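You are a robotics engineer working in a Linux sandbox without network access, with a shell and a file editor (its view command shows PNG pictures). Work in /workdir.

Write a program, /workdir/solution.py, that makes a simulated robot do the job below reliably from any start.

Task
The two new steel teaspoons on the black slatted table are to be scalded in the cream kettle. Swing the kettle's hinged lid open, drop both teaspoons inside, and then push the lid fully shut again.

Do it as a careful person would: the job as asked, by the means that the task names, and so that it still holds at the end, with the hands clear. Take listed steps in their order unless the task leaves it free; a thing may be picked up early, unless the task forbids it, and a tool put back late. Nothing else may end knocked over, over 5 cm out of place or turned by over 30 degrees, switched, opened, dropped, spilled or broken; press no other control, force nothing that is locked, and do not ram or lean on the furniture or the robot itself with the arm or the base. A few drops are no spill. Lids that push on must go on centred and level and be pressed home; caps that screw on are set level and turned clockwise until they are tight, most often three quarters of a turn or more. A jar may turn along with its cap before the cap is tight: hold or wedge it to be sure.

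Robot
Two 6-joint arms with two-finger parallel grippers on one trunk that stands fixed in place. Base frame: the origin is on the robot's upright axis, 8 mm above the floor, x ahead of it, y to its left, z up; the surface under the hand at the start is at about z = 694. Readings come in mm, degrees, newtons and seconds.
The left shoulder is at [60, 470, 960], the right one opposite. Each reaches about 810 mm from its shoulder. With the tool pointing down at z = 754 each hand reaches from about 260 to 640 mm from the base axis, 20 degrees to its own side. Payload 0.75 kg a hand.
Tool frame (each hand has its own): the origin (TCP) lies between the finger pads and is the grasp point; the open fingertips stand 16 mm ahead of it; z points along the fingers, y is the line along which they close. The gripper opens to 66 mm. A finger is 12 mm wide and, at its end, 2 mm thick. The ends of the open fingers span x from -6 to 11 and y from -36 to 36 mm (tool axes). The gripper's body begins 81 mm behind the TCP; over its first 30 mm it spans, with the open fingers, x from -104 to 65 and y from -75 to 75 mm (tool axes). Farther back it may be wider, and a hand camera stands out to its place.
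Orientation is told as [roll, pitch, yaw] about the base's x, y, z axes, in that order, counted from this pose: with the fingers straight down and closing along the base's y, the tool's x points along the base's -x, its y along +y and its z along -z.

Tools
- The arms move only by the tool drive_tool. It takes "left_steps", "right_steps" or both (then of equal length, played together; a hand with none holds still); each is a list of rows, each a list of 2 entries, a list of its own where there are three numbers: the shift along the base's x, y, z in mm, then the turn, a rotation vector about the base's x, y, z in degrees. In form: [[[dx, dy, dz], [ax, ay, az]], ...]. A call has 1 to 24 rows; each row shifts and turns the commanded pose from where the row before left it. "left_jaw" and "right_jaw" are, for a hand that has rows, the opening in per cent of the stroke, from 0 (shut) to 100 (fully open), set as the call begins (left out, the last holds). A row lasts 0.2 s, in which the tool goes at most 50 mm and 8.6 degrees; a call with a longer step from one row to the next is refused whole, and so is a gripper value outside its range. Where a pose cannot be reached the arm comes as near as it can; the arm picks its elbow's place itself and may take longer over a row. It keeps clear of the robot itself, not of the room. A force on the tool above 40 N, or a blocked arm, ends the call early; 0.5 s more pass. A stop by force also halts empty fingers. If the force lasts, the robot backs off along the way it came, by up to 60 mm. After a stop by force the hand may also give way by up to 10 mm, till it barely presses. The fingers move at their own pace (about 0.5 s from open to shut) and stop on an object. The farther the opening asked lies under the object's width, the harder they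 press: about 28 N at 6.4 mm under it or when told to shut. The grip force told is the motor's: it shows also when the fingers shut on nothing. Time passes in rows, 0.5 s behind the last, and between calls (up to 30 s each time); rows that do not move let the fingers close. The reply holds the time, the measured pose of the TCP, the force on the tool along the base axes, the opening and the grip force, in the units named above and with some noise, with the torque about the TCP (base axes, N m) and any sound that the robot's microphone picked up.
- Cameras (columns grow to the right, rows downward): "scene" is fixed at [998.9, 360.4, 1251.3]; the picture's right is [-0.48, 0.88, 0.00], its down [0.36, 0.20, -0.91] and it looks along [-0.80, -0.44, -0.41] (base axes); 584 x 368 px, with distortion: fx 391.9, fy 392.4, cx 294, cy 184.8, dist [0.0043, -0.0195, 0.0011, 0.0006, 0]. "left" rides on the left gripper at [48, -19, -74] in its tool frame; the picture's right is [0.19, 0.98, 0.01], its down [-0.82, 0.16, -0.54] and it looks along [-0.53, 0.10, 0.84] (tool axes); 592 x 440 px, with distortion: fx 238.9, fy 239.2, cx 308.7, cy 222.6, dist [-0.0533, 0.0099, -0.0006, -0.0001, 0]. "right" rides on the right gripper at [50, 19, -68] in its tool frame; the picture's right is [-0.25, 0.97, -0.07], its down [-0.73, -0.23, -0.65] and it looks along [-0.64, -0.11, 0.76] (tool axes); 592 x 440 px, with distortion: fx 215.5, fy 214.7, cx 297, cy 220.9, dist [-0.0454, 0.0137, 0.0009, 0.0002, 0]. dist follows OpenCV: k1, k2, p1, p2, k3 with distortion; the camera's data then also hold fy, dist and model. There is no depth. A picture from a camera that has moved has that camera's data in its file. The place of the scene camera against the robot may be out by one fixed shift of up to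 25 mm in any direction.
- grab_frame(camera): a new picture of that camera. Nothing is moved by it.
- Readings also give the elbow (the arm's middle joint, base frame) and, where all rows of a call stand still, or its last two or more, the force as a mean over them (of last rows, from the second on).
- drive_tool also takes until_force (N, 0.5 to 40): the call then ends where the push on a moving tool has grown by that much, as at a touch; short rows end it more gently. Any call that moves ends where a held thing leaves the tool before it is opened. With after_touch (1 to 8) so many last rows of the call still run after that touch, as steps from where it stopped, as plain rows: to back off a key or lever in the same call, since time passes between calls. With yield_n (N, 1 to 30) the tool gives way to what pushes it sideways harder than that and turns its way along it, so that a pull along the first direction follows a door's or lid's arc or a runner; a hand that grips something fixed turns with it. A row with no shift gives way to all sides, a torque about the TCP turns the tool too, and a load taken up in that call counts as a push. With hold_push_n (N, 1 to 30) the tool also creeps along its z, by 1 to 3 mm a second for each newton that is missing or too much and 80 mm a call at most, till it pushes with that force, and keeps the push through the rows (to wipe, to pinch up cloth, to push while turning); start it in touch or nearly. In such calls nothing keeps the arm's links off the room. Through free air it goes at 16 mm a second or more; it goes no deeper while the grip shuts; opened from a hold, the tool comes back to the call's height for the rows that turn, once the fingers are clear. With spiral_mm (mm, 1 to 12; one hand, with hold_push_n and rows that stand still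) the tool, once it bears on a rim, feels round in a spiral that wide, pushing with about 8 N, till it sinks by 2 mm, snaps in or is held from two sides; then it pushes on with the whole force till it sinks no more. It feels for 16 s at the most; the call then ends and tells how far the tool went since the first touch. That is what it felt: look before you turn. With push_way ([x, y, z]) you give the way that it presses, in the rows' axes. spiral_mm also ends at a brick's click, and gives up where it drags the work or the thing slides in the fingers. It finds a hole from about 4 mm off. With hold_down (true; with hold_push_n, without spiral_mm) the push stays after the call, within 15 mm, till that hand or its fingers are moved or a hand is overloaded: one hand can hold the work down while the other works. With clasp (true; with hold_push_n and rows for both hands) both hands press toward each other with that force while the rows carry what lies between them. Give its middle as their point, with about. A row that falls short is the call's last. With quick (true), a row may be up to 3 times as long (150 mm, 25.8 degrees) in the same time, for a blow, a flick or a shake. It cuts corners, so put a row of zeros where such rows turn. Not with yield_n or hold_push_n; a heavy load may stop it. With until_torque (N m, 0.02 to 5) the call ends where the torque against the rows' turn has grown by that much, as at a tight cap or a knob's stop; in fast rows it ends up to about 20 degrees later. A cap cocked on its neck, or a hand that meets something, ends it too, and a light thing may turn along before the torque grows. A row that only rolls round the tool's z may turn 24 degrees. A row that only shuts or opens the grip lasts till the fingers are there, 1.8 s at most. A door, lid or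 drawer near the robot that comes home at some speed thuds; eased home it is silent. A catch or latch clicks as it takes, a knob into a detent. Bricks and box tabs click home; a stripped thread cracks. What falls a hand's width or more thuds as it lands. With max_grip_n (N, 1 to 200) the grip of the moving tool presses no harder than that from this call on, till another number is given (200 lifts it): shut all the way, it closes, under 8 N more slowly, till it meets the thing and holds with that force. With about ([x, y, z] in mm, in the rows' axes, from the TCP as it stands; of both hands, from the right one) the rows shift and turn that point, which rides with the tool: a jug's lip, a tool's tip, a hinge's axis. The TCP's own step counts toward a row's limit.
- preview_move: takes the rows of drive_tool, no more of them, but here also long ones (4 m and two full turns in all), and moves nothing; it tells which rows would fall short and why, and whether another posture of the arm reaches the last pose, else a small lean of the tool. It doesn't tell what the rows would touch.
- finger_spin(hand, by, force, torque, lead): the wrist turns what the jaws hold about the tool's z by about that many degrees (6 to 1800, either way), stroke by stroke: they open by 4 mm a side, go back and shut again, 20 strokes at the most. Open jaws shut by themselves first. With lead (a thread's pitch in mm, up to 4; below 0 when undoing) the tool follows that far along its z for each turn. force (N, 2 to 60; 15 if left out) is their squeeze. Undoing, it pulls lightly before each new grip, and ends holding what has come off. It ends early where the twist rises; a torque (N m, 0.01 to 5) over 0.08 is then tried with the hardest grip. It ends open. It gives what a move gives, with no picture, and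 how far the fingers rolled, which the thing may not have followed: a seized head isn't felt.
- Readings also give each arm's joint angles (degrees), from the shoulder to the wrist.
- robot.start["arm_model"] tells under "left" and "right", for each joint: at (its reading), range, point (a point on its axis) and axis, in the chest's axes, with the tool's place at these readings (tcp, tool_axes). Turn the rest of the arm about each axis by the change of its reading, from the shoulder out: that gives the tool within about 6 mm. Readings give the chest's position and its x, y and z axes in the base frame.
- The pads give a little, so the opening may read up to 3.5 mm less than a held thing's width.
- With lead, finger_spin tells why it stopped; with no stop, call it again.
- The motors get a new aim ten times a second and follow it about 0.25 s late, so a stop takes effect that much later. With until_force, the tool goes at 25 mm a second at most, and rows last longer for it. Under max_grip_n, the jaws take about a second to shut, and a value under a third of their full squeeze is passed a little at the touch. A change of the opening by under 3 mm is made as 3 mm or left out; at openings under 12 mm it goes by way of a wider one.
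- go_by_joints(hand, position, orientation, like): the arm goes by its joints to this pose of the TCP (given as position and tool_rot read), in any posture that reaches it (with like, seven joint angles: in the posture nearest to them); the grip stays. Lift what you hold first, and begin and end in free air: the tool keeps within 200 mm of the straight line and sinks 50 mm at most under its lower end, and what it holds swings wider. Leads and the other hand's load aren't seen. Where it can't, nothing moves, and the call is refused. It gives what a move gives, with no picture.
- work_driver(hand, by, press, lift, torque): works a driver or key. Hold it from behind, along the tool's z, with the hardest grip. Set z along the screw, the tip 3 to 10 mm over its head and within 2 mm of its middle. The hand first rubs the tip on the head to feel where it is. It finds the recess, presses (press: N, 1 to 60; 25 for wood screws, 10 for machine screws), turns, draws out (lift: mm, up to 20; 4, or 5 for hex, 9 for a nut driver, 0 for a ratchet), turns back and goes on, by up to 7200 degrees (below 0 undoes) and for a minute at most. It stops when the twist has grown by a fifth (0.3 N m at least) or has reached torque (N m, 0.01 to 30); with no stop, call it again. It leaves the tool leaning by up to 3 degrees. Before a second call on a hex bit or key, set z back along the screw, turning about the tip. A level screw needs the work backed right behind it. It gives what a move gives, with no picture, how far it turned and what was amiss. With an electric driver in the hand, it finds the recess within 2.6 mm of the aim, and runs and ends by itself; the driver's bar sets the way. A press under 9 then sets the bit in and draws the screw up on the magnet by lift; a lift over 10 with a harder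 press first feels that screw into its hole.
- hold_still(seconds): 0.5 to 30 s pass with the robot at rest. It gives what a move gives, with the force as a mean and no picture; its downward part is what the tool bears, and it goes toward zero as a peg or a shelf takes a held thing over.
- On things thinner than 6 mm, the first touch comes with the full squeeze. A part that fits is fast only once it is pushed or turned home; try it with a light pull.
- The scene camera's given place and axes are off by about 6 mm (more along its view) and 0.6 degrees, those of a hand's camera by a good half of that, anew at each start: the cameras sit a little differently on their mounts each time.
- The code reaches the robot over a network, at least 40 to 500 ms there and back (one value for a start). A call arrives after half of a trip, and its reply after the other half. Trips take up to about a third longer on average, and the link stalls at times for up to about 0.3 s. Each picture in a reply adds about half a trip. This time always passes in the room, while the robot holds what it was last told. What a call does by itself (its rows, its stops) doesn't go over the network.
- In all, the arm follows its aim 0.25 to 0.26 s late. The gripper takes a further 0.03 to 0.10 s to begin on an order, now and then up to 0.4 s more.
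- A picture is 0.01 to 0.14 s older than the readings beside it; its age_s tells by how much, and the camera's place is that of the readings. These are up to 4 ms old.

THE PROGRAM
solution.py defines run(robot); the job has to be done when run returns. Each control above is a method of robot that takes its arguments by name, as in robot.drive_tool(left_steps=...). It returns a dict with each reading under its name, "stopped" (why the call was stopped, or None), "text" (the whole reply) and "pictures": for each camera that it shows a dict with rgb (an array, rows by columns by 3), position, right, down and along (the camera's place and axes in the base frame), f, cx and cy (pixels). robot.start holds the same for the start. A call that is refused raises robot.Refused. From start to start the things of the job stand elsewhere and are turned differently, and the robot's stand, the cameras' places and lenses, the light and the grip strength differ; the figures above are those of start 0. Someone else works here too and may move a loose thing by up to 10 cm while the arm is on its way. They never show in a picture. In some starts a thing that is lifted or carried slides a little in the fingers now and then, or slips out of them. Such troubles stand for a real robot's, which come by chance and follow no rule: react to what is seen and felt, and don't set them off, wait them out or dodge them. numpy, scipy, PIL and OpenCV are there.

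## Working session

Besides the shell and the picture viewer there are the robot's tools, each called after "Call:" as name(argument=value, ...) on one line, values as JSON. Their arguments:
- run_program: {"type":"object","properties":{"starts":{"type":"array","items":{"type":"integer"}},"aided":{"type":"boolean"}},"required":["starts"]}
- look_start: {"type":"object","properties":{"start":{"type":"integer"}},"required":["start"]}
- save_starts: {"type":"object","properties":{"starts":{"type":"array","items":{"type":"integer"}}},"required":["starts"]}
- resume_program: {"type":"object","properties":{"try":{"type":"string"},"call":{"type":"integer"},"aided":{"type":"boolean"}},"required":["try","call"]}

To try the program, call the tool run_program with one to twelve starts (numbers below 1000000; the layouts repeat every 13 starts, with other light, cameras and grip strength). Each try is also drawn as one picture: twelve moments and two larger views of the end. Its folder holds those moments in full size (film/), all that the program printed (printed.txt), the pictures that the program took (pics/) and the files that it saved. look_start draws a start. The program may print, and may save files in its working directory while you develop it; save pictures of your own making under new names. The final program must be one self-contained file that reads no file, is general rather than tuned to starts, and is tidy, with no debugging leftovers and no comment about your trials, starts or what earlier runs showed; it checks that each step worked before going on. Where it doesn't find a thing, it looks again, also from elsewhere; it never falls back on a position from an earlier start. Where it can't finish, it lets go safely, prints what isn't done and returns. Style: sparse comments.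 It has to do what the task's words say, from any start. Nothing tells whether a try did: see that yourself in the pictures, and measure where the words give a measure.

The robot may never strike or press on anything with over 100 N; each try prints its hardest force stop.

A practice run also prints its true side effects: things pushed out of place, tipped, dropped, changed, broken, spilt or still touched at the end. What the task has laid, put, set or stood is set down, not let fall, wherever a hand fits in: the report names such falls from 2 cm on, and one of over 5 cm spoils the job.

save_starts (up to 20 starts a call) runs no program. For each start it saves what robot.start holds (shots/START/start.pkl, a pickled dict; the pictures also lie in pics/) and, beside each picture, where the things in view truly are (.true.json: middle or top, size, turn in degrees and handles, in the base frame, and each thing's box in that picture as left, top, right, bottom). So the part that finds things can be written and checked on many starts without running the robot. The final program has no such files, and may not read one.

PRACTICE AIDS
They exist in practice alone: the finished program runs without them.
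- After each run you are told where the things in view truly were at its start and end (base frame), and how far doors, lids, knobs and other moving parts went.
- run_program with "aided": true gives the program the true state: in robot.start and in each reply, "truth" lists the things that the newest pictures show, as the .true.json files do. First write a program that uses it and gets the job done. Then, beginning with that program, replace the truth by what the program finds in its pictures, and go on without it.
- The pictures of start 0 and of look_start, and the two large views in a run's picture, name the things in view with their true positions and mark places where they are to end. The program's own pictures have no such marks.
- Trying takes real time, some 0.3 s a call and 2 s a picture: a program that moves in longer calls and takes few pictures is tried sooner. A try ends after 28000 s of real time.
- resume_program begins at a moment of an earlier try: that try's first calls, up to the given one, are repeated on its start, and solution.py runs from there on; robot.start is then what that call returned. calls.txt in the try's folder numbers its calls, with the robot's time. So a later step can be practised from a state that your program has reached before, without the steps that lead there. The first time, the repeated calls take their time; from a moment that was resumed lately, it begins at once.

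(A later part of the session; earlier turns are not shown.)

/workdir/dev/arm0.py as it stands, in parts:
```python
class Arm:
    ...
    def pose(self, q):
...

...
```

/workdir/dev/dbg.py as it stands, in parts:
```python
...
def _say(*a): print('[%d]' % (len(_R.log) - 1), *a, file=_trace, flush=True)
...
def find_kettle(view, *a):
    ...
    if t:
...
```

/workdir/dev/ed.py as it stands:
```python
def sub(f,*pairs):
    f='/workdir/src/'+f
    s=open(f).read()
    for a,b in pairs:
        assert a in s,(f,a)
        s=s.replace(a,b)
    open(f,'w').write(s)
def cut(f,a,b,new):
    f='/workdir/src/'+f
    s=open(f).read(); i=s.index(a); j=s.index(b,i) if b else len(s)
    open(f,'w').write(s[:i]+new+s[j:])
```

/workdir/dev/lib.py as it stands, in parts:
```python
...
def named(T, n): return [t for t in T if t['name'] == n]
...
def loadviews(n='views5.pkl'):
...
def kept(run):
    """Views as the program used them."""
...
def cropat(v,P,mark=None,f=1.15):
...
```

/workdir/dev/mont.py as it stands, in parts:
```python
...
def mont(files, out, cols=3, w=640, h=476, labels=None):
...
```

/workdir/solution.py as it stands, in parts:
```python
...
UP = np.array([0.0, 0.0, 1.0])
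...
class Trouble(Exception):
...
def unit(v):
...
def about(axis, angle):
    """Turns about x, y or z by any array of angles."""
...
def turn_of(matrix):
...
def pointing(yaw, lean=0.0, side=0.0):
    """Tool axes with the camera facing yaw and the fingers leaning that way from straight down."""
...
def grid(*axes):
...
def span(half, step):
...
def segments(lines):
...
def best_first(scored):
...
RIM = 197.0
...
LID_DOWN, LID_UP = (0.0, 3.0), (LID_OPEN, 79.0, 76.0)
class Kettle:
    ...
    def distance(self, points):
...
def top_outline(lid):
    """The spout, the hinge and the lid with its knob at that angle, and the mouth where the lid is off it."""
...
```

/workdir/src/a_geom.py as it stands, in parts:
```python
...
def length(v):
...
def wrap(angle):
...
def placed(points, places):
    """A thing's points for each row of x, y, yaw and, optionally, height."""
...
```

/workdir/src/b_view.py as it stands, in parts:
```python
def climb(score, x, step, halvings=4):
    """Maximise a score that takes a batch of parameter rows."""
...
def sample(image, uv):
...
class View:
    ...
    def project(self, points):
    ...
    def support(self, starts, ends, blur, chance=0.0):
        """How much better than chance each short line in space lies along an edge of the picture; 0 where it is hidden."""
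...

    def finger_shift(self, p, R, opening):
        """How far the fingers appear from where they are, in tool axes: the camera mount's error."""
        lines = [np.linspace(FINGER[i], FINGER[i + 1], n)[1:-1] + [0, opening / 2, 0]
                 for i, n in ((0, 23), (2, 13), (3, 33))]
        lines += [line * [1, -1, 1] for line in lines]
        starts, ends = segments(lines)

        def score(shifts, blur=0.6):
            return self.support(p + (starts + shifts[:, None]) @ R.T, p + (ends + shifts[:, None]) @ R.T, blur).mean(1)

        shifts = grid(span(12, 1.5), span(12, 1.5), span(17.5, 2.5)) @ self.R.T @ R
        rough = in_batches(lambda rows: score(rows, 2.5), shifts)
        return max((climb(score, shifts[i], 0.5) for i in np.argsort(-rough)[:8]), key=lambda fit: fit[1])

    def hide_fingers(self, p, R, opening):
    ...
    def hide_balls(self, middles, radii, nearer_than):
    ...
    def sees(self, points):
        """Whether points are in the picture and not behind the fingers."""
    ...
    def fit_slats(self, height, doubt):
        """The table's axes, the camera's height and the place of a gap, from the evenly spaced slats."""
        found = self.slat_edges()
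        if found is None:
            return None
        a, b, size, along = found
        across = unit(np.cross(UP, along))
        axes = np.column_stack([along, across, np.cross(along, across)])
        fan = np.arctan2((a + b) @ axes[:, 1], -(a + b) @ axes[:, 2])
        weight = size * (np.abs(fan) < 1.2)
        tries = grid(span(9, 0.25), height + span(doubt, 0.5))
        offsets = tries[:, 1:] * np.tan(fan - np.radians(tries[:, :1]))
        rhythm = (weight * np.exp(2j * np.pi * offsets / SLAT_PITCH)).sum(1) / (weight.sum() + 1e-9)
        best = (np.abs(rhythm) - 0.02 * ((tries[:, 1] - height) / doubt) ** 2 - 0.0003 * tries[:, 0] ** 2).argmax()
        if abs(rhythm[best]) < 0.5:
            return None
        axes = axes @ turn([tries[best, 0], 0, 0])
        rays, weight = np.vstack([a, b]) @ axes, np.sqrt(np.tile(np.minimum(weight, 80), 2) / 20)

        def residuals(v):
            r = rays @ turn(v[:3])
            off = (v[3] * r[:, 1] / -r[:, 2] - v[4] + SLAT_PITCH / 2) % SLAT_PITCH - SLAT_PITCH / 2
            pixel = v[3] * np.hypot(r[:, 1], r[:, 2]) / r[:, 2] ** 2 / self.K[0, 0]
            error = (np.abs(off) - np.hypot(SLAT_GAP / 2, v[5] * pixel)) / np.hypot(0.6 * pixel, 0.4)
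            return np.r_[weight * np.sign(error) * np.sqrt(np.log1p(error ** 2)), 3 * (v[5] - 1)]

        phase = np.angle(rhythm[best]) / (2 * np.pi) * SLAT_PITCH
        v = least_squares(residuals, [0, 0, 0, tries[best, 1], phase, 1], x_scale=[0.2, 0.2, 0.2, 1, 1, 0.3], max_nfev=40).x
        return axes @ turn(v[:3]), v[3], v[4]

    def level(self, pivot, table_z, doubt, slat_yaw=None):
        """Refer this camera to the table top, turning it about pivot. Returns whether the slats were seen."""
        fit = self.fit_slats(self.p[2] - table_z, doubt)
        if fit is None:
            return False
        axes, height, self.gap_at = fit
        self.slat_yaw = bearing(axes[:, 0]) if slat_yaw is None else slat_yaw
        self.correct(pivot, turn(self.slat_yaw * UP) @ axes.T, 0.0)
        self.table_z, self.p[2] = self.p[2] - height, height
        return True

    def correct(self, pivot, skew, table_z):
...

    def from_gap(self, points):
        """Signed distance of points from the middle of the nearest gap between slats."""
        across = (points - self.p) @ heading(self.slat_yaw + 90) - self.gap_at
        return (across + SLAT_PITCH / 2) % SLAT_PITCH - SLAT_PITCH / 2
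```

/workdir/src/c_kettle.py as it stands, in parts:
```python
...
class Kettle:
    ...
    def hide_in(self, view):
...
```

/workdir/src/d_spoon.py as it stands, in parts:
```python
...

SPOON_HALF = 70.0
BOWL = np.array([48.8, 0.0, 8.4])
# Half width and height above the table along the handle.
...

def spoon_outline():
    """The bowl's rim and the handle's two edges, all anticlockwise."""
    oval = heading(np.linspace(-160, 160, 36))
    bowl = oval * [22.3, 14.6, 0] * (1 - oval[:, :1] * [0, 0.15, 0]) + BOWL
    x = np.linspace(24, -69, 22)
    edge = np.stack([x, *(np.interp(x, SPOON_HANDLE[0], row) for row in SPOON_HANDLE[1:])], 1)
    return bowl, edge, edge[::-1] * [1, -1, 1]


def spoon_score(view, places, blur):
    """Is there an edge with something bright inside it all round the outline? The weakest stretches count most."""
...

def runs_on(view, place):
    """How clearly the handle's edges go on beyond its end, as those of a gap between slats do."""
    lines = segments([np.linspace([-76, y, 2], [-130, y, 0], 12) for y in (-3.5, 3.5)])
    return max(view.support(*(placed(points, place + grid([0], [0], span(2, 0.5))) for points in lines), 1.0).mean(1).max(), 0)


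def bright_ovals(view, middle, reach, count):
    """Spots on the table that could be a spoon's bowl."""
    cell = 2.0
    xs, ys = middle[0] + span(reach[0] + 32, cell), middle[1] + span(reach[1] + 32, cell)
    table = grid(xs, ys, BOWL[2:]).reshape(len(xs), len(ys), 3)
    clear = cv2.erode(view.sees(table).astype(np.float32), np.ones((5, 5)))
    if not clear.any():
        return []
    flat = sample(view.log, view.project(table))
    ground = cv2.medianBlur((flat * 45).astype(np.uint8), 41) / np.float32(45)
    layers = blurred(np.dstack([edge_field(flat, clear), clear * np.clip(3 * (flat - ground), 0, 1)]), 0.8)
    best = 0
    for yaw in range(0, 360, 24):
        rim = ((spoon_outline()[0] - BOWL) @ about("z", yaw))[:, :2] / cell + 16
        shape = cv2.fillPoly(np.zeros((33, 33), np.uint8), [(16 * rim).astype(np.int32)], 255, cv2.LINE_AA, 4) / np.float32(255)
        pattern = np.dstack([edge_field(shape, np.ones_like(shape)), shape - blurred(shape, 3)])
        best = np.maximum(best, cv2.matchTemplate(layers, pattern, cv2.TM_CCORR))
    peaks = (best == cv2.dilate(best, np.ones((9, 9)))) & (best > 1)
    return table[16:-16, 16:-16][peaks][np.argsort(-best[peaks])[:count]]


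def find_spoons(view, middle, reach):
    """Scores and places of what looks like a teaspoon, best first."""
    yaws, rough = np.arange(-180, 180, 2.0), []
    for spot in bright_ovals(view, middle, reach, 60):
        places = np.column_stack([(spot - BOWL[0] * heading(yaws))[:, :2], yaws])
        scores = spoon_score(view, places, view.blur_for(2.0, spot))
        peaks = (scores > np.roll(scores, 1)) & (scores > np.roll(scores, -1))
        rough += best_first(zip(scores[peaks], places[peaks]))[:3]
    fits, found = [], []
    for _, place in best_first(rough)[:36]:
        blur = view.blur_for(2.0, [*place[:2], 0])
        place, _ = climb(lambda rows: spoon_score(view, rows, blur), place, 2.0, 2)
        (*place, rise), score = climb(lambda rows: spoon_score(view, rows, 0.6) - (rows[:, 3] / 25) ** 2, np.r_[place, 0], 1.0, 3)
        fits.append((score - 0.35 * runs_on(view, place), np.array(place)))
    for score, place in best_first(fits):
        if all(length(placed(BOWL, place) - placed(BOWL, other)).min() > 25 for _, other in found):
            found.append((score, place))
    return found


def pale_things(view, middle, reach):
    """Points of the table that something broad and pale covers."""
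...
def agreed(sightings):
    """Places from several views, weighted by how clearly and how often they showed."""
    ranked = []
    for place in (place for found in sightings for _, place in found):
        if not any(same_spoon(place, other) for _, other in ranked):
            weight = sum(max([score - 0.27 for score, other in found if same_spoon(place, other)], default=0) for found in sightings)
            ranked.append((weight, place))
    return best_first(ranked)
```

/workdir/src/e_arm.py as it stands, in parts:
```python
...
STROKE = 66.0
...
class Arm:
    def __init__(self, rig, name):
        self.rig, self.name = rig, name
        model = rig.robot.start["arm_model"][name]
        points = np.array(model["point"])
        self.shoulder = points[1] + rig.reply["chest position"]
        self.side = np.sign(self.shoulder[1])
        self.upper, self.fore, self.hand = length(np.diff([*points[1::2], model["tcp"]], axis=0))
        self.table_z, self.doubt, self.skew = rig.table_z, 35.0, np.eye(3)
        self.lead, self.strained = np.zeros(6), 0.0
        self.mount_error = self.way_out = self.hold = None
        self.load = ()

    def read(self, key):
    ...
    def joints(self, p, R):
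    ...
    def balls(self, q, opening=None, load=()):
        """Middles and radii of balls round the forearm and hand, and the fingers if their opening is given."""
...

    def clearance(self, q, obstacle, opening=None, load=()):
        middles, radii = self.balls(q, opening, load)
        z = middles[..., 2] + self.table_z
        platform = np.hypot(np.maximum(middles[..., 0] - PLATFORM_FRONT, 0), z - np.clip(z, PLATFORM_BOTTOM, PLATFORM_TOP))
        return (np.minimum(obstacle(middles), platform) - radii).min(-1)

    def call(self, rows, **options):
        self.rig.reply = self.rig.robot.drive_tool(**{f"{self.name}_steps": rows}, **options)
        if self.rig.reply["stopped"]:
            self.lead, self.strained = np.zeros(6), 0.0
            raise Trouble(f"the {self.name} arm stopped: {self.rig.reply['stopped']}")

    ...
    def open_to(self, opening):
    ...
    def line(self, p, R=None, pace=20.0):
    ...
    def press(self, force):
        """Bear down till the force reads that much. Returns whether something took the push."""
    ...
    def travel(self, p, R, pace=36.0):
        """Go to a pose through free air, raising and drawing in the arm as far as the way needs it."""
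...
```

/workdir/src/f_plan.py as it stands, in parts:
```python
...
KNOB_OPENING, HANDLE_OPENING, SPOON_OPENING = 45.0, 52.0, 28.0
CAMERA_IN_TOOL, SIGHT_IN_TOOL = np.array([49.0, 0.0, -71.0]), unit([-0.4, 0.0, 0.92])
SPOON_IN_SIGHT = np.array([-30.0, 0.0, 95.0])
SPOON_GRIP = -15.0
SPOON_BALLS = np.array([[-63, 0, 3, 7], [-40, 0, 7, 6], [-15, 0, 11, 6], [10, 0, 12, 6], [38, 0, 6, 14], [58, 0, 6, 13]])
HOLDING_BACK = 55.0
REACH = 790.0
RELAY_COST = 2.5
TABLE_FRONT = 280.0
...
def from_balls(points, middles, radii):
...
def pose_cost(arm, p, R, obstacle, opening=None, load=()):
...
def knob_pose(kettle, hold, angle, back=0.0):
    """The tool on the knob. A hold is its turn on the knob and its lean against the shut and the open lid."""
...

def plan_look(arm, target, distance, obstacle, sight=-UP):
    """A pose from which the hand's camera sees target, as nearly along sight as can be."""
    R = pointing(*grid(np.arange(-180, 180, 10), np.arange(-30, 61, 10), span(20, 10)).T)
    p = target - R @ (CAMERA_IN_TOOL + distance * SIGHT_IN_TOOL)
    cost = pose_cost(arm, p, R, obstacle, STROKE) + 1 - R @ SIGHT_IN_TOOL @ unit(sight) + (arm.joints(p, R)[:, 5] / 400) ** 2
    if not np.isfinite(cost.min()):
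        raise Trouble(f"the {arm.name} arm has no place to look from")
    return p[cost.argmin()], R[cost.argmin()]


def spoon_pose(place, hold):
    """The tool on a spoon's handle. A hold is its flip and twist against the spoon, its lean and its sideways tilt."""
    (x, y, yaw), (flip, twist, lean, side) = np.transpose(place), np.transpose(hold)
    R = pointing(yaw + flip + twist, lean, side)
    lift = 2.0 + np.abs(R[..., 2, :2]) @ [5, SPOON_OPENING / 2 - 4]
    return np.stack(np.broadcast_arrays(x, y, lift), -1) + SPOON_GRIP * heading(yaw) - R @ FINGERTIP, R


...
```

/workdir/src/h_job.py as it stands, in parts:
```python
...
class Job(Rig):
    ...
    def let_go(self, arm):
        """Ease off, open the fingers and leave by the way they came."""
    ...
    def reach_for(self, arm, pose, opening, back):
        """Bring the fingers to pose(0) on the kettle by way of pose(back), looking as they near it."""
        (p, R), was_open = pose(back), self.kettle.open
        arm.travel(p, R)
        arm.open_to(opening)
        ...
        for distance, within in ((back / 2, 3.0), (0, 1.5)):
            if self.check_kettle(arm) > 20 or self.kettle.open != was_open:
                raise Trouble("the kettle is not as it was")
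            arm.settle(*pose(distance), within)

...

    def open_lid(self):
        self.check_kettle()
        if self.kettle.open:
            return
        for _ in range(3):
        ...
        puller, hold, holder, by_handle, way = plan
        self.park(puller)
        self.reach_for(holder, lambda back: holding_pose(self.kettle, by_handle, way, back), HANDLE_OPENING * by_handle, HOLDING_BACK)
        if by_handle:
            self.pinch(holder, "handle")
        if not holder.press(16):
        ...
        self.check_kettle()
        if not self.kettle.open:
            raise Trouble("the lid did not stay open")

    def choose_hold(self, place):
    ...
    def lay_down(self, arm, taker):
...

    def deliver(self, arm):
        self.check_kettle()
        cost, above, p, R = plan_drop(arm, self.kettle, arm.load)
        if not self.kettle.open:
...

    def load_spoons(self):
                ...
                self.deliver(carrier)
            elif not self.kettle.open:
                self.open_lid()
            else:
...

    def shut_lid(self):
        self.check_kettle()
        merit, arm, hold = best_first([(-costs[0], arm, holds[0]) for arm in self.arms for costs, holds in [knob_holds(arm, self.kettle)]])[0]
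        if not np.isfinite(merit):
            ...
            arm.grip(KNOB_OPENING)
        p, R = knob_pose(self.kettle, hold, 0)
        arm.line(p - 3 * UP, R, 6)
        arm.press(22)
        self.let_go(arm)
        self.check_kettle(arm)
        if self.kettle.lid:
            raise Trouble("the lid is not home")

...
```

View /workdir/dev/m1.png

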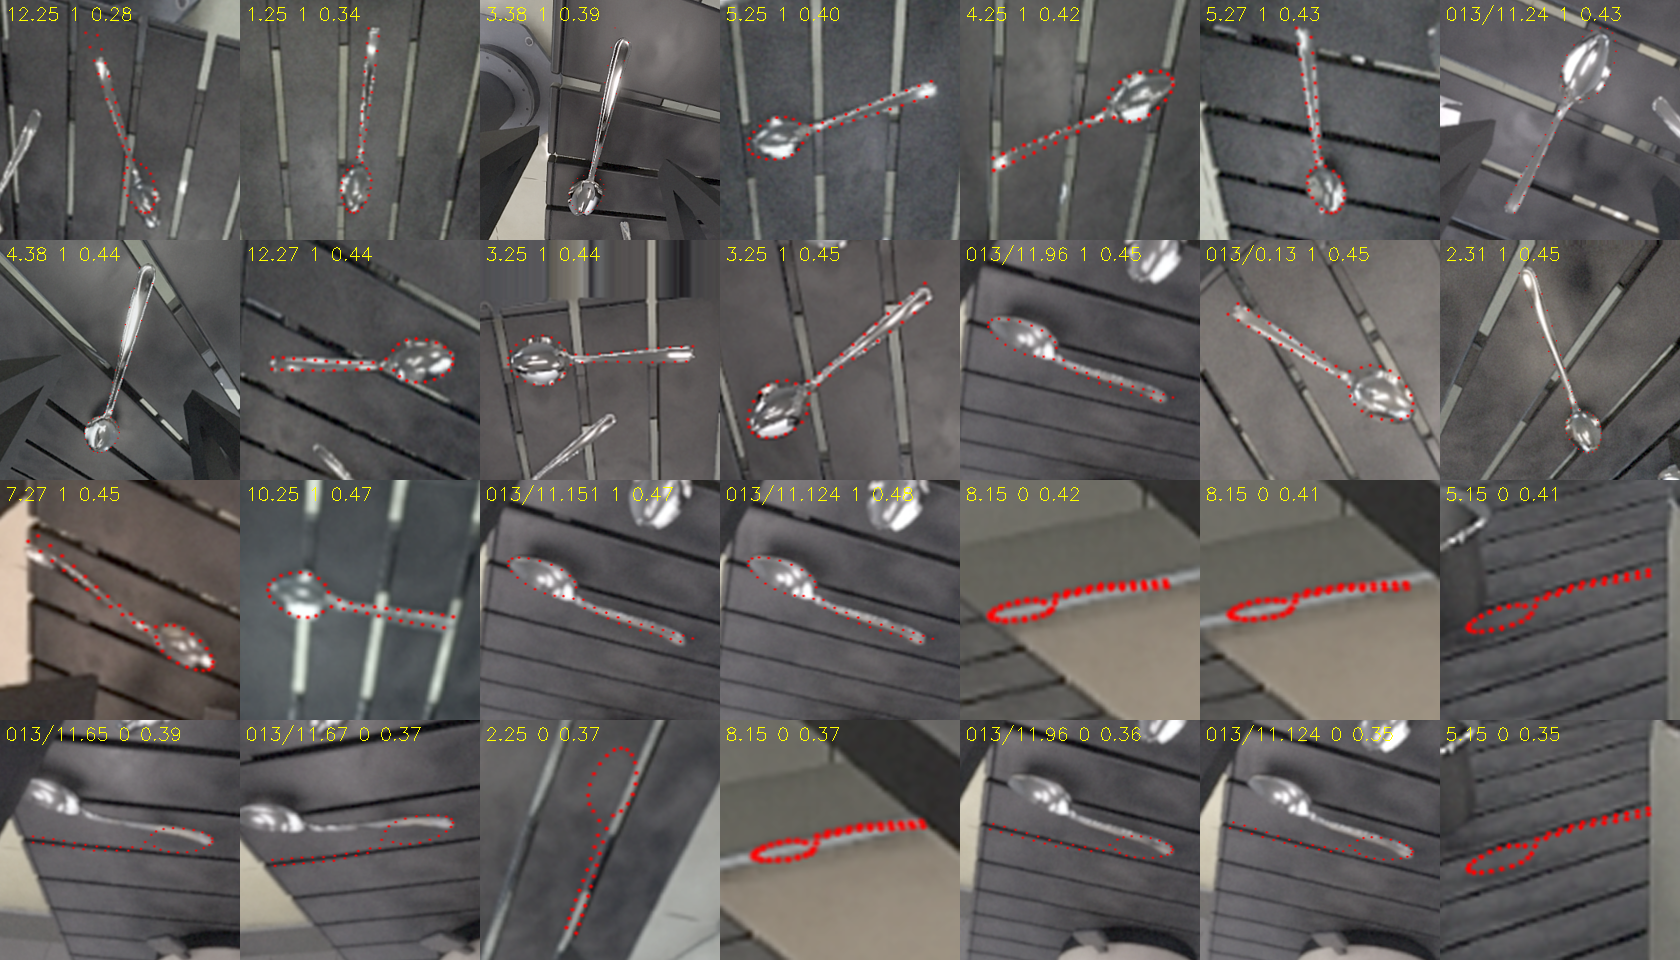

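```bash
cd /workdir/dev && cat > t24.py <<'E'
from lib import *
V=[v for v in loadviews()]; rows=[]
for r in ('012_start3','013_start0','013_start2','013_start11'): V+=[v for v in kept(r) if v.kind=='spoons']
bowl,e1,e2=spoon_outline()
IN=np.vstack([BOWL+(bowl-BOWL)*f for f in (.2,.45,.7,.9)]); OUT=np.vstack([BOWL+(bowl-BOWL)*f for f in (1.35,1.6)]); H=np.vstack([e1*[1,f,1] for f in (-.5,0,.5)]); HO=np.vstack([e1+[0,7,0],e2-[0,7,0]])
for v in V:
    if v.k is not None and not hasattr(v,'kind'): Kettle(*v.k).hide_in(v)
    T=np.array([[*t['centre'][:2],t['yaw']] for t in named(v.truth,'teaspoon')]).reshape(-1,3); got=set()
    for r,(s,c) in enumerate(find_spoons(v,[420,30],[200,450])):
        if c[0]>640 or s<.15: continue
        ok=[i for i,t in enumerate(T) if length(t[:2]-c[:2])<45 and abs(wrap(t[2]-c[2]))<12]
        if got&set(ok): continue
        got|=set(ok)
        if ok and v.sees(placed(np.vstack(spoon_outline()),c)).mean()<.97: continue
        g=lambda P: sample(v.log,v.project(placed(P,c)))[0]
        rows.append((v.name,v.cam,bool(ok),s,g(IN),g(OUT),g(H),g(HO),length(v.p-[*c[:2],0]),cv2.resize(cropat(v,placed(np.vstack(spoon_outline()),c)[0],placed(np.vstack(spoon_outline()),c)[0][::3],1.3),(160,160))))
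    v.fields.clear()
pickle.dump(rows,open('sp.pkl','wb'))
E
cat > t19.py <<'E'
from lib import *
from scipy.optimize import minimize
rows=pickle.load(open('sp.pkl','rb'))
def f(r):
    s,I,O,H,HO=r[3:8]; g=np.median(np.r_[O,HO]); P=np.percentile
    return [s,np.clip(P(I,35)-P(O,65),-.2,.4),min(P(I,95)-P(I,40),.6),np.clip(P(H,30)-P(HO,65),-.2,.4)]
X=np.array([f(r) for r in rows]); y=np.array([r[2] for r in rows]); print(y.sum(),len(y))
print(np.percentile(X[y],[0,2,10,50],axis=0)); print(np.percentile(X[~y],[100,99,90,50],axis=0))
w=minimize(lambda w:np.logaddexp(0,-(2*y-1)*(X@w[:-1]+w[-1])).sum()+.002*(w[:-1]**2).sum(),np.zeros(X.shape[1]+1)).x; print(w,w/w[0])
s=X@[1,.4,.4,.15]
for m in (np.array([r[1]=='scene' for r in rows]),np.array([r[1]!='scene' for r in rows])): print(np.sort(s[y&m])[:12],np.sort(s[~y&m])[::-1][:12])
I=list(np.flatnonzero(y)[np.argsort(s[y])[:8]])+list(np.flatnonzero(~y)[np.argsort(-s[~y])[:8]])
mont([rows[i][-1] for i in I],'m1.png',8,200,200,['%s %.2f'%(rows[i][0],s[i]) for i in I])
E
python t24.py; python t19.py
```

```text
149 1730
[[ 0.25 -0.2   0.53 -0.2 ]
 [ 0.28 -0.14  0.6   0.05]
 [ 0.37  0.12  0.6   0.22]
 [ 0.61  0.4   0.6   0.4 ]]
[[ 0.42  0.4   0.6   0.4 ]
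 [ 0.35  0.4   0.6   0.4 ]
 [ 0.28  0.15  0.6   0.32]
 [ 0.21  0.05  0.12 -0.09]]
[ 36.18   1.93  15.96   2.58 -23.23] [ 1.    0.05  0.44  0.07 -0.64]
[0.45 0.48 0.56 0.6  0.6  0.61 0.61 0.63 0.63 0.63 0.63 0.66] [0.66 0.6  0.6  0.59 0.58 0.57 0.57 0.56 0.56 0.55 0.55 0.54]
[0.57 0.63 0.78 0.78 0.79 0.8  0.81 0.81 0.81 0.82 0.82 0.83] [0.71 0.68 0.67 0.67 0.67 0.66 0.66 0.65 0.65 0.65 0.64 0.64]
```

View /workdir/dev/m1.png

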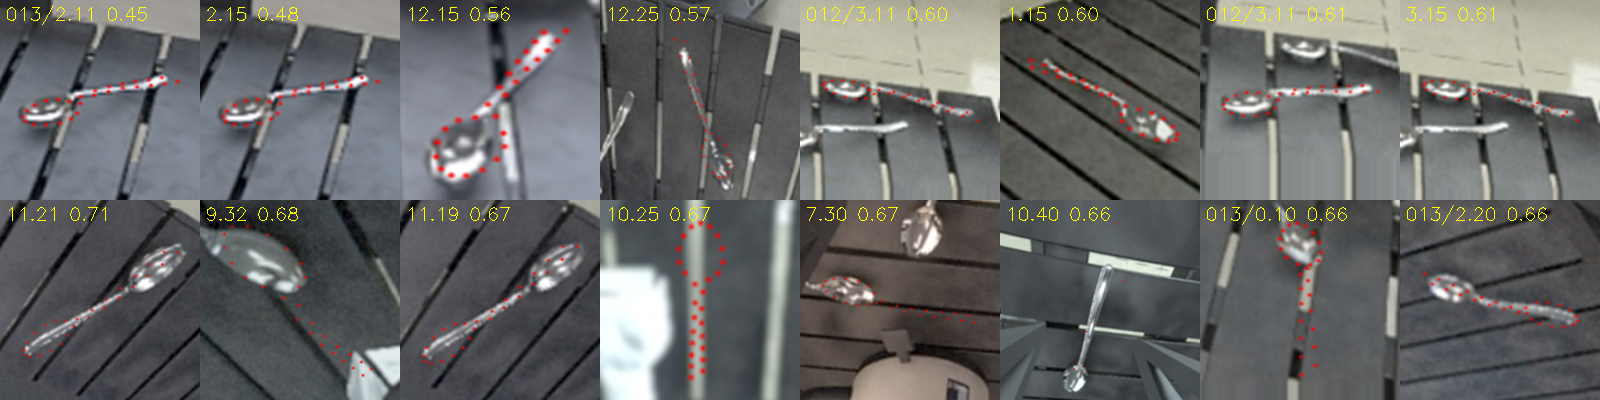

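```bash
cd /workdir/dev && python - <<'E'
from ed import *
cut('d_spoon.py','def runs_on','def bright_ovals','''def steel_bonus(view, place):
    """Steel is brighter than the slats and glints in the bowl; a gap between slats runs on past the handle's end."""
    def level(points, share):
        return np.percentile(sample(view.log, view.project(placed(np.vstack(points), place))), share)

    bowl, left, right = spoon_outline()
    inside, outside = ([BOWL + (bowl - BOWL) * scale for scale in scales] for scales in ((0.2, 0.45, 0.7, 0.9), (1.35, 1.6)))
    bright = [level(inside, 35) - level(outside, 65),
              level([left * [1, y, 1] for y in (-0.5, 0, 0.5)], 30) - level([left + [0, 7, 0], right - [0, 7, 0]], 65)]
    beyond = segments([np.linspace([-76, y, 2], [-130, y, 0], 12) for y in (-3.5, 3.5)])
    runs_on = view.support(*(placed(points, place + grid([0], [0], span(2, 0.5))) for points in beyond), 1.0).mean(1).max()
    return np.clip(bright, -0.2, 0.4) @ [0.3, 0.15] + 0.45 * min(level(inside, 95) - level(inside, 40), 0.6) - 0.35 * max(runs_on, 0)


''')
sub('d_spoon.py',('''        (*place, rise), score = climb(lambda rows: spoon_score(view, rows, 0.6) - (rows[:, 3] / 25) ** 2, np.r_[place, 0], 1.0, 3)
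        fits.append((score - 0.35 * runs_on(view, place), np.array(place)))
''','''        place, score = climb(lambda rows: spoon_score(view, rows, 0.6) - (rows[:, 3] / 25) ** 2, np.r_[place, 0], 1.0, 3)
        fits.append((score + steel_bonus(view, place[:3]), place[:3]))
'''),('''        if all(length(placed(BOWL, place) - placed(BOWL, other)).min() > 25 for _, other in found):
''','''        if not any(overlap(place, other) for _, other in found):
'''),('def find_spoons','''def overlap(a, b):
    apart = length(placed(SPOON_BALLS[:, :3], a)[0, :, None] - placed(SPOON_BALLS[:, :3], b)[0])
    return apart[-2:, -2:].min() < 15 or (apart.min(1) < 15).sum() >= 4


def find_spoons'''),('score - 0.27','score - 0.5'),
('SPOON_HALF = 70.0\n',''),('\n\ndef spoon_outline','SPOON_BALLS = np.array([[-63, 0, 3, 7], [-40, 0, 7, 6], [-15, 0, 11, 6], [10, 0, 12, 6], [38, 0, 6, 14], [58, 0, 6, 13]])\n\n\ndef spoon_outline'))
cut('b_view.py','\n    def from_gap',None,'')
sub('b_view.py',('axes, height, self.gap_at = fit','axes, height = fit'),('v[3], v[4]\n','v[3]\n'),("The table's axes, the camera's height and the place of a gap, from","The table's axes and the camera's height, from"),
('''    def finger_shift(''','''    def in_tool(self, p, R):
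        """This camera in tool axes, with a margin round what it cannot see."""
        eye = copy(self)
        eye.p, eye.R, eye.clear = (self.p - p) @ R, R.T @ self.R, cv2.erode(self.clear, np.ones((31, 31)))
        return eye

    def finger_shift('''))
sub('f_plan.py',('SPOON_BALLS = np.array([[-63, 0, 3, 7], [-40, 0, 7, 6], [-15, 0, 11, 6], [10, 0, 12, 6], [38, 0, 6, 14], [58, 0, 6, 13]])\n',''),
('CAMERA_IN_TOOL, SIGHT_IN_TOOL = np.array([49.0, 0.0, -71.0]), unit([-0.4, 0.0, 0.92])\n',''))
cut('f_plan.py','def plan_look','def spoon_pose','''def plan_look(arm, target, distance, worth, obstacle):
    """The cost and pose of a look at target; worth rates cameras by their places and a test of what they see."""
    yaw, lean, side, aim = grid(np.arange(-180, 180, 15), np.arange(-30, 81, 10), span(30, 15), [5, 17, 29]).T
    R = pointing(yaw, lean, side)
    p = target - (R @ (arm.eye.p + distance * about("y", -aim)[..., 2])[..., None])[..., 0]
    cost = pose_cost(arm, p, R, obstacle, STROKE) + (arm.joints(p, R)[:, 5] / 300) ** 2
    p, R, cost = (values[np.isfinite(cost)] for values in (p, R, cost))
    if not len(cost):
        return np.inf, None, None
    cost -= 5 * worth(p + R @ arm.eye.p, lambda points: arm.eye.sees((points - p[:, None]) @ R))
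    return cost.min(), p[cost.argmin()], R[cost.argmin()]


def clear_sight(cameras, cells, kettle):
    """How well each camera resolves each spot of the table, from 0 to 1, the kettle hiding some."""
    rays = cameras[:, None] - cells
    hidden = [length((cells + rays * z / rays[..., 2:] - kettle.p)[..., :2]) < 85 for z in (0, 100, 200)]
    return np.minimum(rays[..., 2] * 450 ** 2 / length(rays) ** 3, 1) * ~np.any(hidden, 0)


''')
E
cd .. && cat > src/g_rig.py <<'E'


# Looking

TABLE_GUESS = 700.0
KETTLE_AREA = [470, -60], [200, 360]
SPOON_AREA = [430, 20], [230, 460]
KETTLE_SEEN, KETTLE_GLIMPSED = 0.09, 0.035
SPOON_SEEN, SPOON_GLIMPSED = 0.7, 0.5
EITHER_LID = LID_DOWN[:1], LID_UP


class Rig:
    """The arms, the cameras and what they have shown."""

    def __init__(self, robot):
        self.robot, self.reply = robot, robot.start
        self.arms = [Arm(self, "left", TABLE_GUESS), Arm(self, "right", TABLE_GUESS)]
        self.scene = self.kettle = self.home = None
        self.sliding, self.sounds = False, ""
        self.spoons, self.clutter = [], np.zeros((0, 3))

    def other(self, arm):
        return self.arms[arm is self.arms[0]]

    def from_things(self, points, arm):
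        room = from_balls(points, *self.other(arm).bulk())
        return room if self.kettle is None else np.minimum(room, self.kettle.distance(points))

    def obstacles(self):
        return np.vstack([self.clutter, *(placed(np.vstack(spoon_outline()), place)[0] for place in self.spoons[:2])])

    def grab(self, camera):
        return View(self.robot.grab_frame(camera=camera)["pictures"][camera])

    def park(self, *arms):
        for arm in arms:
            p = np.array([330, 540 * arm.side, 420])
            if length(arm.p - p) > 40:
                arm.travel(p, pointing(75 * arm.side, 20))

    def calibrate(self):
        for arm in self.arms:
            self.park(arm)
            fits = []
            for lean in (20, 40, 0):
                if fits:
                    arm.line(arm.p, pointing(75 * arm.side, lean))
                view = self.grab(arm.name)
                fits.append(view.finger_shift(arm.read("position"), arm.R, arm.opening)[::-1])
                if fits[-1][0] > 0.45:
                    break
            arm.mount_error = best_first(fits)[0][1]
            view.p = view.p - arm.R @ arm.mount_error
            view.hide_fingers(arm.read("position"), arm.R, arm.opening)
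            arm.eye = view.in_tool(arm.read("position"), arm.R)
        for _ in range(3):
            self.scene = self.grab("scene")
            if self.scene.level(self.scene.p.copy(), TABLE_GUESS + 15, 50):
                return
        raise Trouble("the slatted table is not seen")

    def scene_view(self):
        view = self.grab("scene")
        view.p, view.R = self.scene.p, self.scene.R
        for arm in self.arms if self.kettle else ():
            view.hide_balls(*arm.bulk(), self.kettle.p + 100 * UP)
        return view

    def hand_view(self, arm):
        """A picture referred to the table, which also tells how the hand truly stands."""
        view, p, R = self.grab(arm.name), arm.read("position"), arm.skew.T @ arm.R
        view.p = view.p - R @ arm.mount_error
        view.hide_fingers(p, R, arm.opening)
        trial = copy(view)
        if trial.level(p, arm.table_z, arm.doubt, self.scene.slat_yaw):
            if length(turn_of(trial.skew)) < 9 and abs(trial.table_z - arm.table_z) < arm.doubt:
                arm.skew, arm.table_z, arm.doubt = trial.skew, trial.table_z, 14.0
        view.correct(p, arm.skew, arm.table_z)
        view.hide_balls(*self.other(arm).bulk(), view.p + 500 * view.R[:, 2])
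        return view

    def look_at(self, target, distance, worth):
        def obstacle(points):
            return np.minimum(self.kettle.distance(points) - 30, points[..., 2] - 110) if self.kettle else points[..., 2] - 320

        plans = [(*plan_look(arm, target, distance, worth, obstacle), arm) for arm in self.arms]
        cost, p, R, arm = min(plans, key=lambda plan: plan[0])
        if not np.isfinite(cost):
            raise Trouble("there is no place to look from")
        self.park(self.other(arm))
        arm.travel(p, R)
        arm.open_to(STROKE)
        return self.hand_view(arm)

    def look_at_kettle(self, kettle, distance, rise):
        """A hand's view of the kettle's top from that many degrees above, rather from the spout's side."""
        top = kettle.p + RIM * UP
        outline = kettle.p + np.vstack([top_outline(kettle.lid)[0][::6], np.linspace([70, 0, 180], [125, 0, 170], 5)]) @ kettle.R.T

        def worth(cameras, sees):
            toward = unit(cameras - top)
            return sees(outline).mean(1) - ((np.degrees(np.arcsin(toward[:, 2])) - rise) / 45) ** 2 - 0.15 * toward @ kettle.R[:, 0]

        return self.look_at(top, distance, worth)

    def note_kettle(self, place, lid):
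        """Returns how far it stands from where it was. Where someone else has put it is its new home."""
        before, self.kettle = self.kettle, Kettle(*place[:3], lid)
        moved = self.kettle.apart(before) if self.home else np.inf
        if moved > 30 and not self.sliding:
            self.home = self.kettle
        self.sliding = False
        return moved

    def locate_kettle(self):
        """Find the kettle in the scene, then from above, and bring the scene camera in line with the hand's."""
        every_way = np.arange(-180, 180, 6)
        self.park(*self.arms)
        score, rough, lid = find_kettle(self.scene_view(), *KETTLE_AREA, every_way, EITHER_LID)
        self.kettle = Kettle(*rough[:3], lid) if score > KETTLE_SEEN else None
        for guess in [self.kettle] * bool(self.kettle) + [Kettle(450, y, 0) for y in (-200, -20, 160)]:
            view = self.look_at_kettle(guess, 280, 65)
            score, place, _ = find_kettle(view, guess.p, [130, 130], every_way, [[guess.lid]])
            if score > KETTLE_SEEN:
                self.note_kettle(place, guess.lid)
                score, rough, _ = find_kettle(self.scene_view(), place, [44, 44], place[2] + span(6, 6), [[guess.lid]])
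                if score > KETTLE_GLIMPSED:
                    self.scene.p = self.scene.p + self.kettle.p - rough[[0, 1, 3]]
                return
        raise Trouble("the kettle is not found")

    def refit_kettle(self, view, kettle, lids):
        """The fit near its last place, unless there is a clearly better one farther off."""
        near = find_kettle(view, kettle.p, [12, 12], kettle.yaw + span(8, 4), [lids])
        far = find_kettle(view, kettle.p, [128, 128], kettle.yaw + span(48, 6), [lids])
        return far if far[0] > max(near[0] + 0.04, KETTLE_SEEN) else near

    def check_kettle(self, arm=None):
        """Look at the kettle again, also with that hand from where it is. Returns how far it has moved."""
        kettle = self.kettle
        score, place, _ = self.refit_kettle(self.scene_view(), kettle, [kettle.lid])
        if score > KETTLE_GLIMPSED:
            kettle = Kettle(*place[:3], kettle.lid)
        if arm:
            score, place, lid = self.refit_kettle(self.hand_view(arm), kettle, LID_UP if kettle.open else [kettle.lid])
            if score > KETTLE_GLIMPSED:
                kettle = Kettle(*place[:3], lid)
                arm.table_z += place[3]
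        return self.note_kettle([*kettle.p[:2], kettle.yaw], kettle.lid)

    def check_lid(self):
        """See whether the lid stands open: with the arms out of the way and, in doubt, from close by."""
        self.park(*self.arms)
        view, margin = self.scene_view(), 0.0
        for rise in (45, 30, None):
            down, up = (self.refit_kettle(view, self.kettle, lids) for lids in EITHER_LID)
            margin += up[0] - down[0]
            score, place, lid = up if margin > 0 else down
            if score > KETTLE_GLIMPSED:
                self.note_kettle(place, lid)
            if abs(margin) > 0.04 or rise is None:
                return self.kettle.open
            view = self.look_at_kettle(self.kettle, 280, rise)

    def lid_gap(self):
        """The angle at which the lowered lid lies, from a close and low look."""
        view = self.look_at_kettle(self.kettle, 220, 30)
        return find_kettle(view, self.kettle.p, [12, 12], self.kettle.yaw + span(8, 4), [np.arange(-1.0, 5.0)])[2]

    def survey(self, wanted):
        """Look over the table till that many teaspoons have shown clearly, and list the likely ones."""
        def sightings(view):
            self.kettle.hide_in(view)
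            return [(score, place) for score, place in find_spoons(view, *SPOON_AREA) if score > SPOON_GLIMPSED and place[0] < 630]

        self.park(*self.arms)
        seen, self.clutter = [sightings(self.scene_view())], np.zeros((0, 3))
        cells = grid(np.arange(260, 630, 30), span(450, 30), [0])
        need = 1 / (1 + (length(cells - ([400, 0, 0] if wanted else self.kettle.p)) / 300) ** 4)
        for score, place in seen[0]:
            need += 20 * (score - SPOON_GLIMPSED) * (length(cells[:, :2] - place[:2]) < 90)
        need *= length(cells - self.kettle.p) > 85
        for _ in range(6):
            target = cells[(np.exp(-(length(cells - cells[:, None]) / 170) ** 2) @ need).argmax()]
            view = self.look_at(target, 380, lambda cameras, sees: sees(cells) * clear_sight(cameras, cells, self.kettle) @ need / need.sum())
            seen.append(sightings(view))
            need *= 1 - 0.8 * (view.sees(cells[None]) * clear_sight(view.p[None], cells, self.kettle))[0]
            self.clutter = np.vstack([self.clutter, pale_things(view, *SPOON_AREA)])
            ranked = agreed(seen[::-1])
            if sum(weight > 0.33 for weight, _ in ranked) >= wanted:
                break
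        self.spoons = [place for weight, place in ranked if weight > (0.12 if wanted else 0.25)]
E
cd dev && python - <<'E'
from ed import *
sub('e_arm.py',('def __init__(self, rig, name):','def __init__(self, rig, name, table_z):'),('rig.table_z, 35.0','table_z, 35.0'),
('''    def clearance(''','''    def bulk(self):
        return self.balls(self.q, self.opening)

    def clearance('''),
('''        if self.rig.reply["stopped"]:
''','''        self.rig.sounds += str(self.rig.reply.get("heard", ""))
        if self.rig.reply["stopped"]:
'''))
sub('h_job.py',('''    def open_lid(self):
        self.check_kettle()
        if self.kettle.open:
            return''','''    def open_lid(self):
        if self.check_lid():
            return'''),
('''        self.park(puller)
        self.check_kettle()
        if not self.kettle.open:
            raise''','''        if not self.check_lid():
            raise'''),
('''        (p, R), was_open = pose(back), self.kettle.open''','''        p, R = pose(back)'''),
(''' or self.kettle.open != was_open:
                raise Trouble("the kettle is not as it was")''',''':
                raise Trouble("the kettle has moved")'''),
('''    def deliver(self, arm):
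        self.check_kettle()
''','''    def deliver(self, arm):
'''),('''        if not self.kettle.open:
            return self.lay_down(arm, arm)
''',''),
('''            elif not self.kettle.open:
''','''            elif not self.check_lid():
'''),
('''    def shut_lid(self):
        self.check_kettle()
''','''    def press_lid(self, arm, hold):
        p, R = knob_pose(self.kettle, hold, 0)
        arm.line(p - 3 * UP, R, 6)
        arm.press(26)

    def shut_lid(self):
        self.check_lid()
'''),
('''        p, R = knob_pose(self.kettle, hold, 0)
        arm.line(p - 3 * UP, R, 6)
        arm.press(22)
        self.let_go(arm)
        self.check_kettle(arm)
        if self.kettle.lid:
''','''        self.press_lid(arm, hold)
        self.let_go(arm)
        if self.lid_gap() > 1.5:
'''))
E
cat > dbg2.py <<'E'

# data gathering: inside views and an ajar look
_pl, _lg, _cl = Job.press_lid, Job.lid_gap, Job.check_lid
_first = [True]
def _press_lid(j, arm, hold):
    if not _first[0]: _pl(j, arm, hold)
def _lid_gap(j):
    r = _lg(j); j.check_kettle(); _say('GAP', r)
    if _first[0]:
        _first[0] = False; return 3
    return 0
def _check_lid(j):
    r = _cl(j)
    if r and j.inside not in _inside:
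        _inside.add(j.inside); v = j.look_at_kettle(j.kettle, 240, 85); _say('INSIDE', j.inside); j.refit_kettle(v, j.kettle, [82.])
    return r
_inside = set()
Job.press_lid, Job.lid_gap, Job.check_lid = _press_lid, _lid_gap, _check_lid
E
./mk.sh dev/dbg.py dev/dbg2.py; python -m pyflakes ../solution.py 2>&1 | head
```

```text
python3.13: No module named pyflakes
```

Call:
run_program(starts=[0,2,11], aided=true)

```text
start 0: the program ran to its end; ended at 676 s after 320 calls; force stops 2, the hardest at 40 N; side effects: none; picture: runs/014_start0/film.png
truly, at the start (base frame, mm): kettle lid middle [456.0, -113.0, 893.0], turned to -0.0 degrees (shut 0.0, open 82.0); teaspoon middle [457.0, 121.0, 701.0], turned 3.0 degrees; kettle middle [441.0, -90.0, 792.0], turned 123.0 degrees; teaspoon middle [329.0, 269.0, 701.0], turned 35.0 degrees; kettle switch middle [509.0, -17.0, 716.0], turned to -0.0 degrees (shut 0.0, open 14.0)
truly, at the end (base frame, mm): kettle lid middle [452.0, -99.0, 893.0], turned to -0.0 degrees (shut 0.0, open 82.0); kettle middle [434.0, -78.0, 792.0], turned 131.0 degrees; paper cup middle [473.0, -597.0, 750.0], turned -87.0 degrees
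truly, parts that move: kettle lid turns from 0 (shut) to 82 (open) degrees: -0 at the start, -0 to 82 on the way, -0 at the end; kettle switch turns from 0 (shut) to 14 (open) degrees: -0 at the start, -0 to -0 on the way, 0 at the end
   [122] STOP stopped in row 5 (left hand): the held thing left the tool; the commanded pose is now the measured one
Trying again: the left arm stopped: stopped in row 5 (left hand): the held thing left the tool; the commanded pose is now the measured one
   [151] heard thud
   [199] heard thud
Trying again: the lid is not home
   [259] heard click
   [262] STOP stopped in row 4 (right hand): the force on the tool passed its limit at 40 N (the readings are from after the stop); the commanded pose is now the me
Trying again: the right arm stopped: stopped in row 4 (right hand): the force on the tool passed its limit at 40 N (the readings are from after the stop); the commanded pose is now the measured one
   [287] STOP stopped in row 3 (right hand): the force on the tool passed its limit at 40 N (the readings are from after the stop); the commanded pose is now the me
Trying again: the right arm stopped: stopped in row 3 (right hand): the force on the tool passed its limit at 40 N (the readings are from after the stop); the commanded pose is now the measured one
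Both teaspoons are in the kettle and its lid is shut.

start 2: the program ran to its end; ended at 614 s after 333 calls; force stops 4, the hardest at 40 N; side effects: kettle was pushed out of place; picture: runs/014_start2/film.png
truly, at the start (base frame, mm): kettle lid middle [501.0, -285.0, 902.0], turned to -0.0 degrees (shut 0.0, open 82.0); teaspoon middle [417.0, -25.0, 710.0], turned 49.0 degrees; kettle middle [509.0, -258.0, 801.0], turned 75.0 degrees; teaspoon middle [413.0, 162.0, 710.0], turned -50.0 degrees
truly, at the end (base frame, mm): kettle lid middle [481.0, -216.0, 902.0], turned to -0.0 degrees (shut 0.0, open 82.0); teaspoon middle [417.0, -25.0, 710.0], turned 49.0 degrees; kettle middle [461.0, -196.0, 801.0], turned 137.0 degrees; teaspoon middle [413.0, 162.0, 710.0], turned -50.0 degrees; paper cup middle [408.0, -734.0, 759.0], turned -71.0 degrees
truly, parts that move: kettle lid turns from 0 (shut) to 82 (open) degrees: -0 at the start, -0 to 0.2 on the way, -0 at the end; kettle switch turns from 0 (shut) to 14 (open) degrees: -0 at the start, -0 to -0 on the way, 0 at the end
Trying again: the kettle has moved
   [119] STOP stopped in row 4 (right hand): the force on the tool passed its limit at 40 N (the readings are from after the stop); the commanded pose is now the me
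Trying again: the right arm stopped: stopped in row 4 (right hand): the force on the tool passed its limit at 40 N (the readings are from after the stop); the commanded pose is now the measured one
   [175] STOP stopped in row 24 (right hand): the held thing left the tool; the commanded pose is now the measured one
Trying again: the right arm stopped: stopped in row 24 (right hand): the held thing left the tool; the commanded pose is now the measured one
   [224] STOP stopped in row 7 (right hand): the force on the tool passed its limit at 40 N (the readings are from after the stop); the commanded pose is now the me
Trying again: the right arm stopped: stopped in row 7 (right hand): the force on the tool passed its limit at 40 N (the readings are from after the stop); the commanded pose is now the measured one
   [275] STOP stopped in row 3 (right hand): the force on the tool passed its limit at 40 N (the readings are from after the stop); the commanded pose is now the me
Trying again: the right arm stopped: stopped in row 3 (right hand): the force on the tool passed its limit at 40 N (the readings are from after the stop); the commanded pose is now the measured one
   [325] STOP stopped in row 5 (right hand): the force on the tool passed its limit at 40 N (the readings are from after the stop); the commanded pose is now the me
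Giving up: the right arm stopped: stopped in row 5 (right hand): the force on the tool passed its limit at 40 N (the readings are from after the stop); the commanded pose is now the measured one. Not done: open the lid, drop both teaspoons in, push the lid shut, leave the kettle in its place.

start 11: the program ran to its end; ended at 326 s after 155 calls; force stops 0; side effects: none; picture: runs/014_start11/film.png
truly, at the start (base frame, mm): kettle lid middle [418.0, -245.0, 908.0], turned to -0.0 degrees (shut 0.0, open 82.0); teaspoon middle [388.0, 4.0, 716.0], turned 156.0 degrees; kettle middle [390.0, -247.0, 807.0], turned -176.0 degrees; teaspoon middle [508.0, 23.0, 716.0], turned -98.0 degrees; kettle switch middle [360.0, -152.0, 731.0], turned to -0.0 degrees (shut 0.0, open 14.0)
truly, at the end (base frame, mm): kettle lid middle [397.0, -218.0, 908.0], turned to -0.0 degrees (shut 0.0, open 82.0); teaspoon middle [388.0, 4.0, 716.0], turned 156.0 degrees; kettle middle [369.0, -219.0, 807.0], turned -178.0 degrees; teaspoon middle [508.0, 23.0, 716.0], turned -98.0 degrees; paper cup middle [465.0, -685.0, 765.0], turned -73.0 degrees
truly, parts that move: kettle lid turns from 0 (shut) to 82 (open) degrees: -0 at the start, -0 to -0 on the way, -0 at the end; kettle switch turns from 0 (shut) to 14 (open) degrees: -0 at the start, -0 to -0 on the way, 0 at the end
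Trying again: the kettle has moved
Trying again: the kettle has moved
Trying again: the fingers missed the handle
Trying again: the fingers missed the handle
Trying again: the fingers missed the handle
Giving up: the fingers missed the handle. Not done: open the lid, drop both teaspoons in, push the lid shut, leave the kettle in its place.
```

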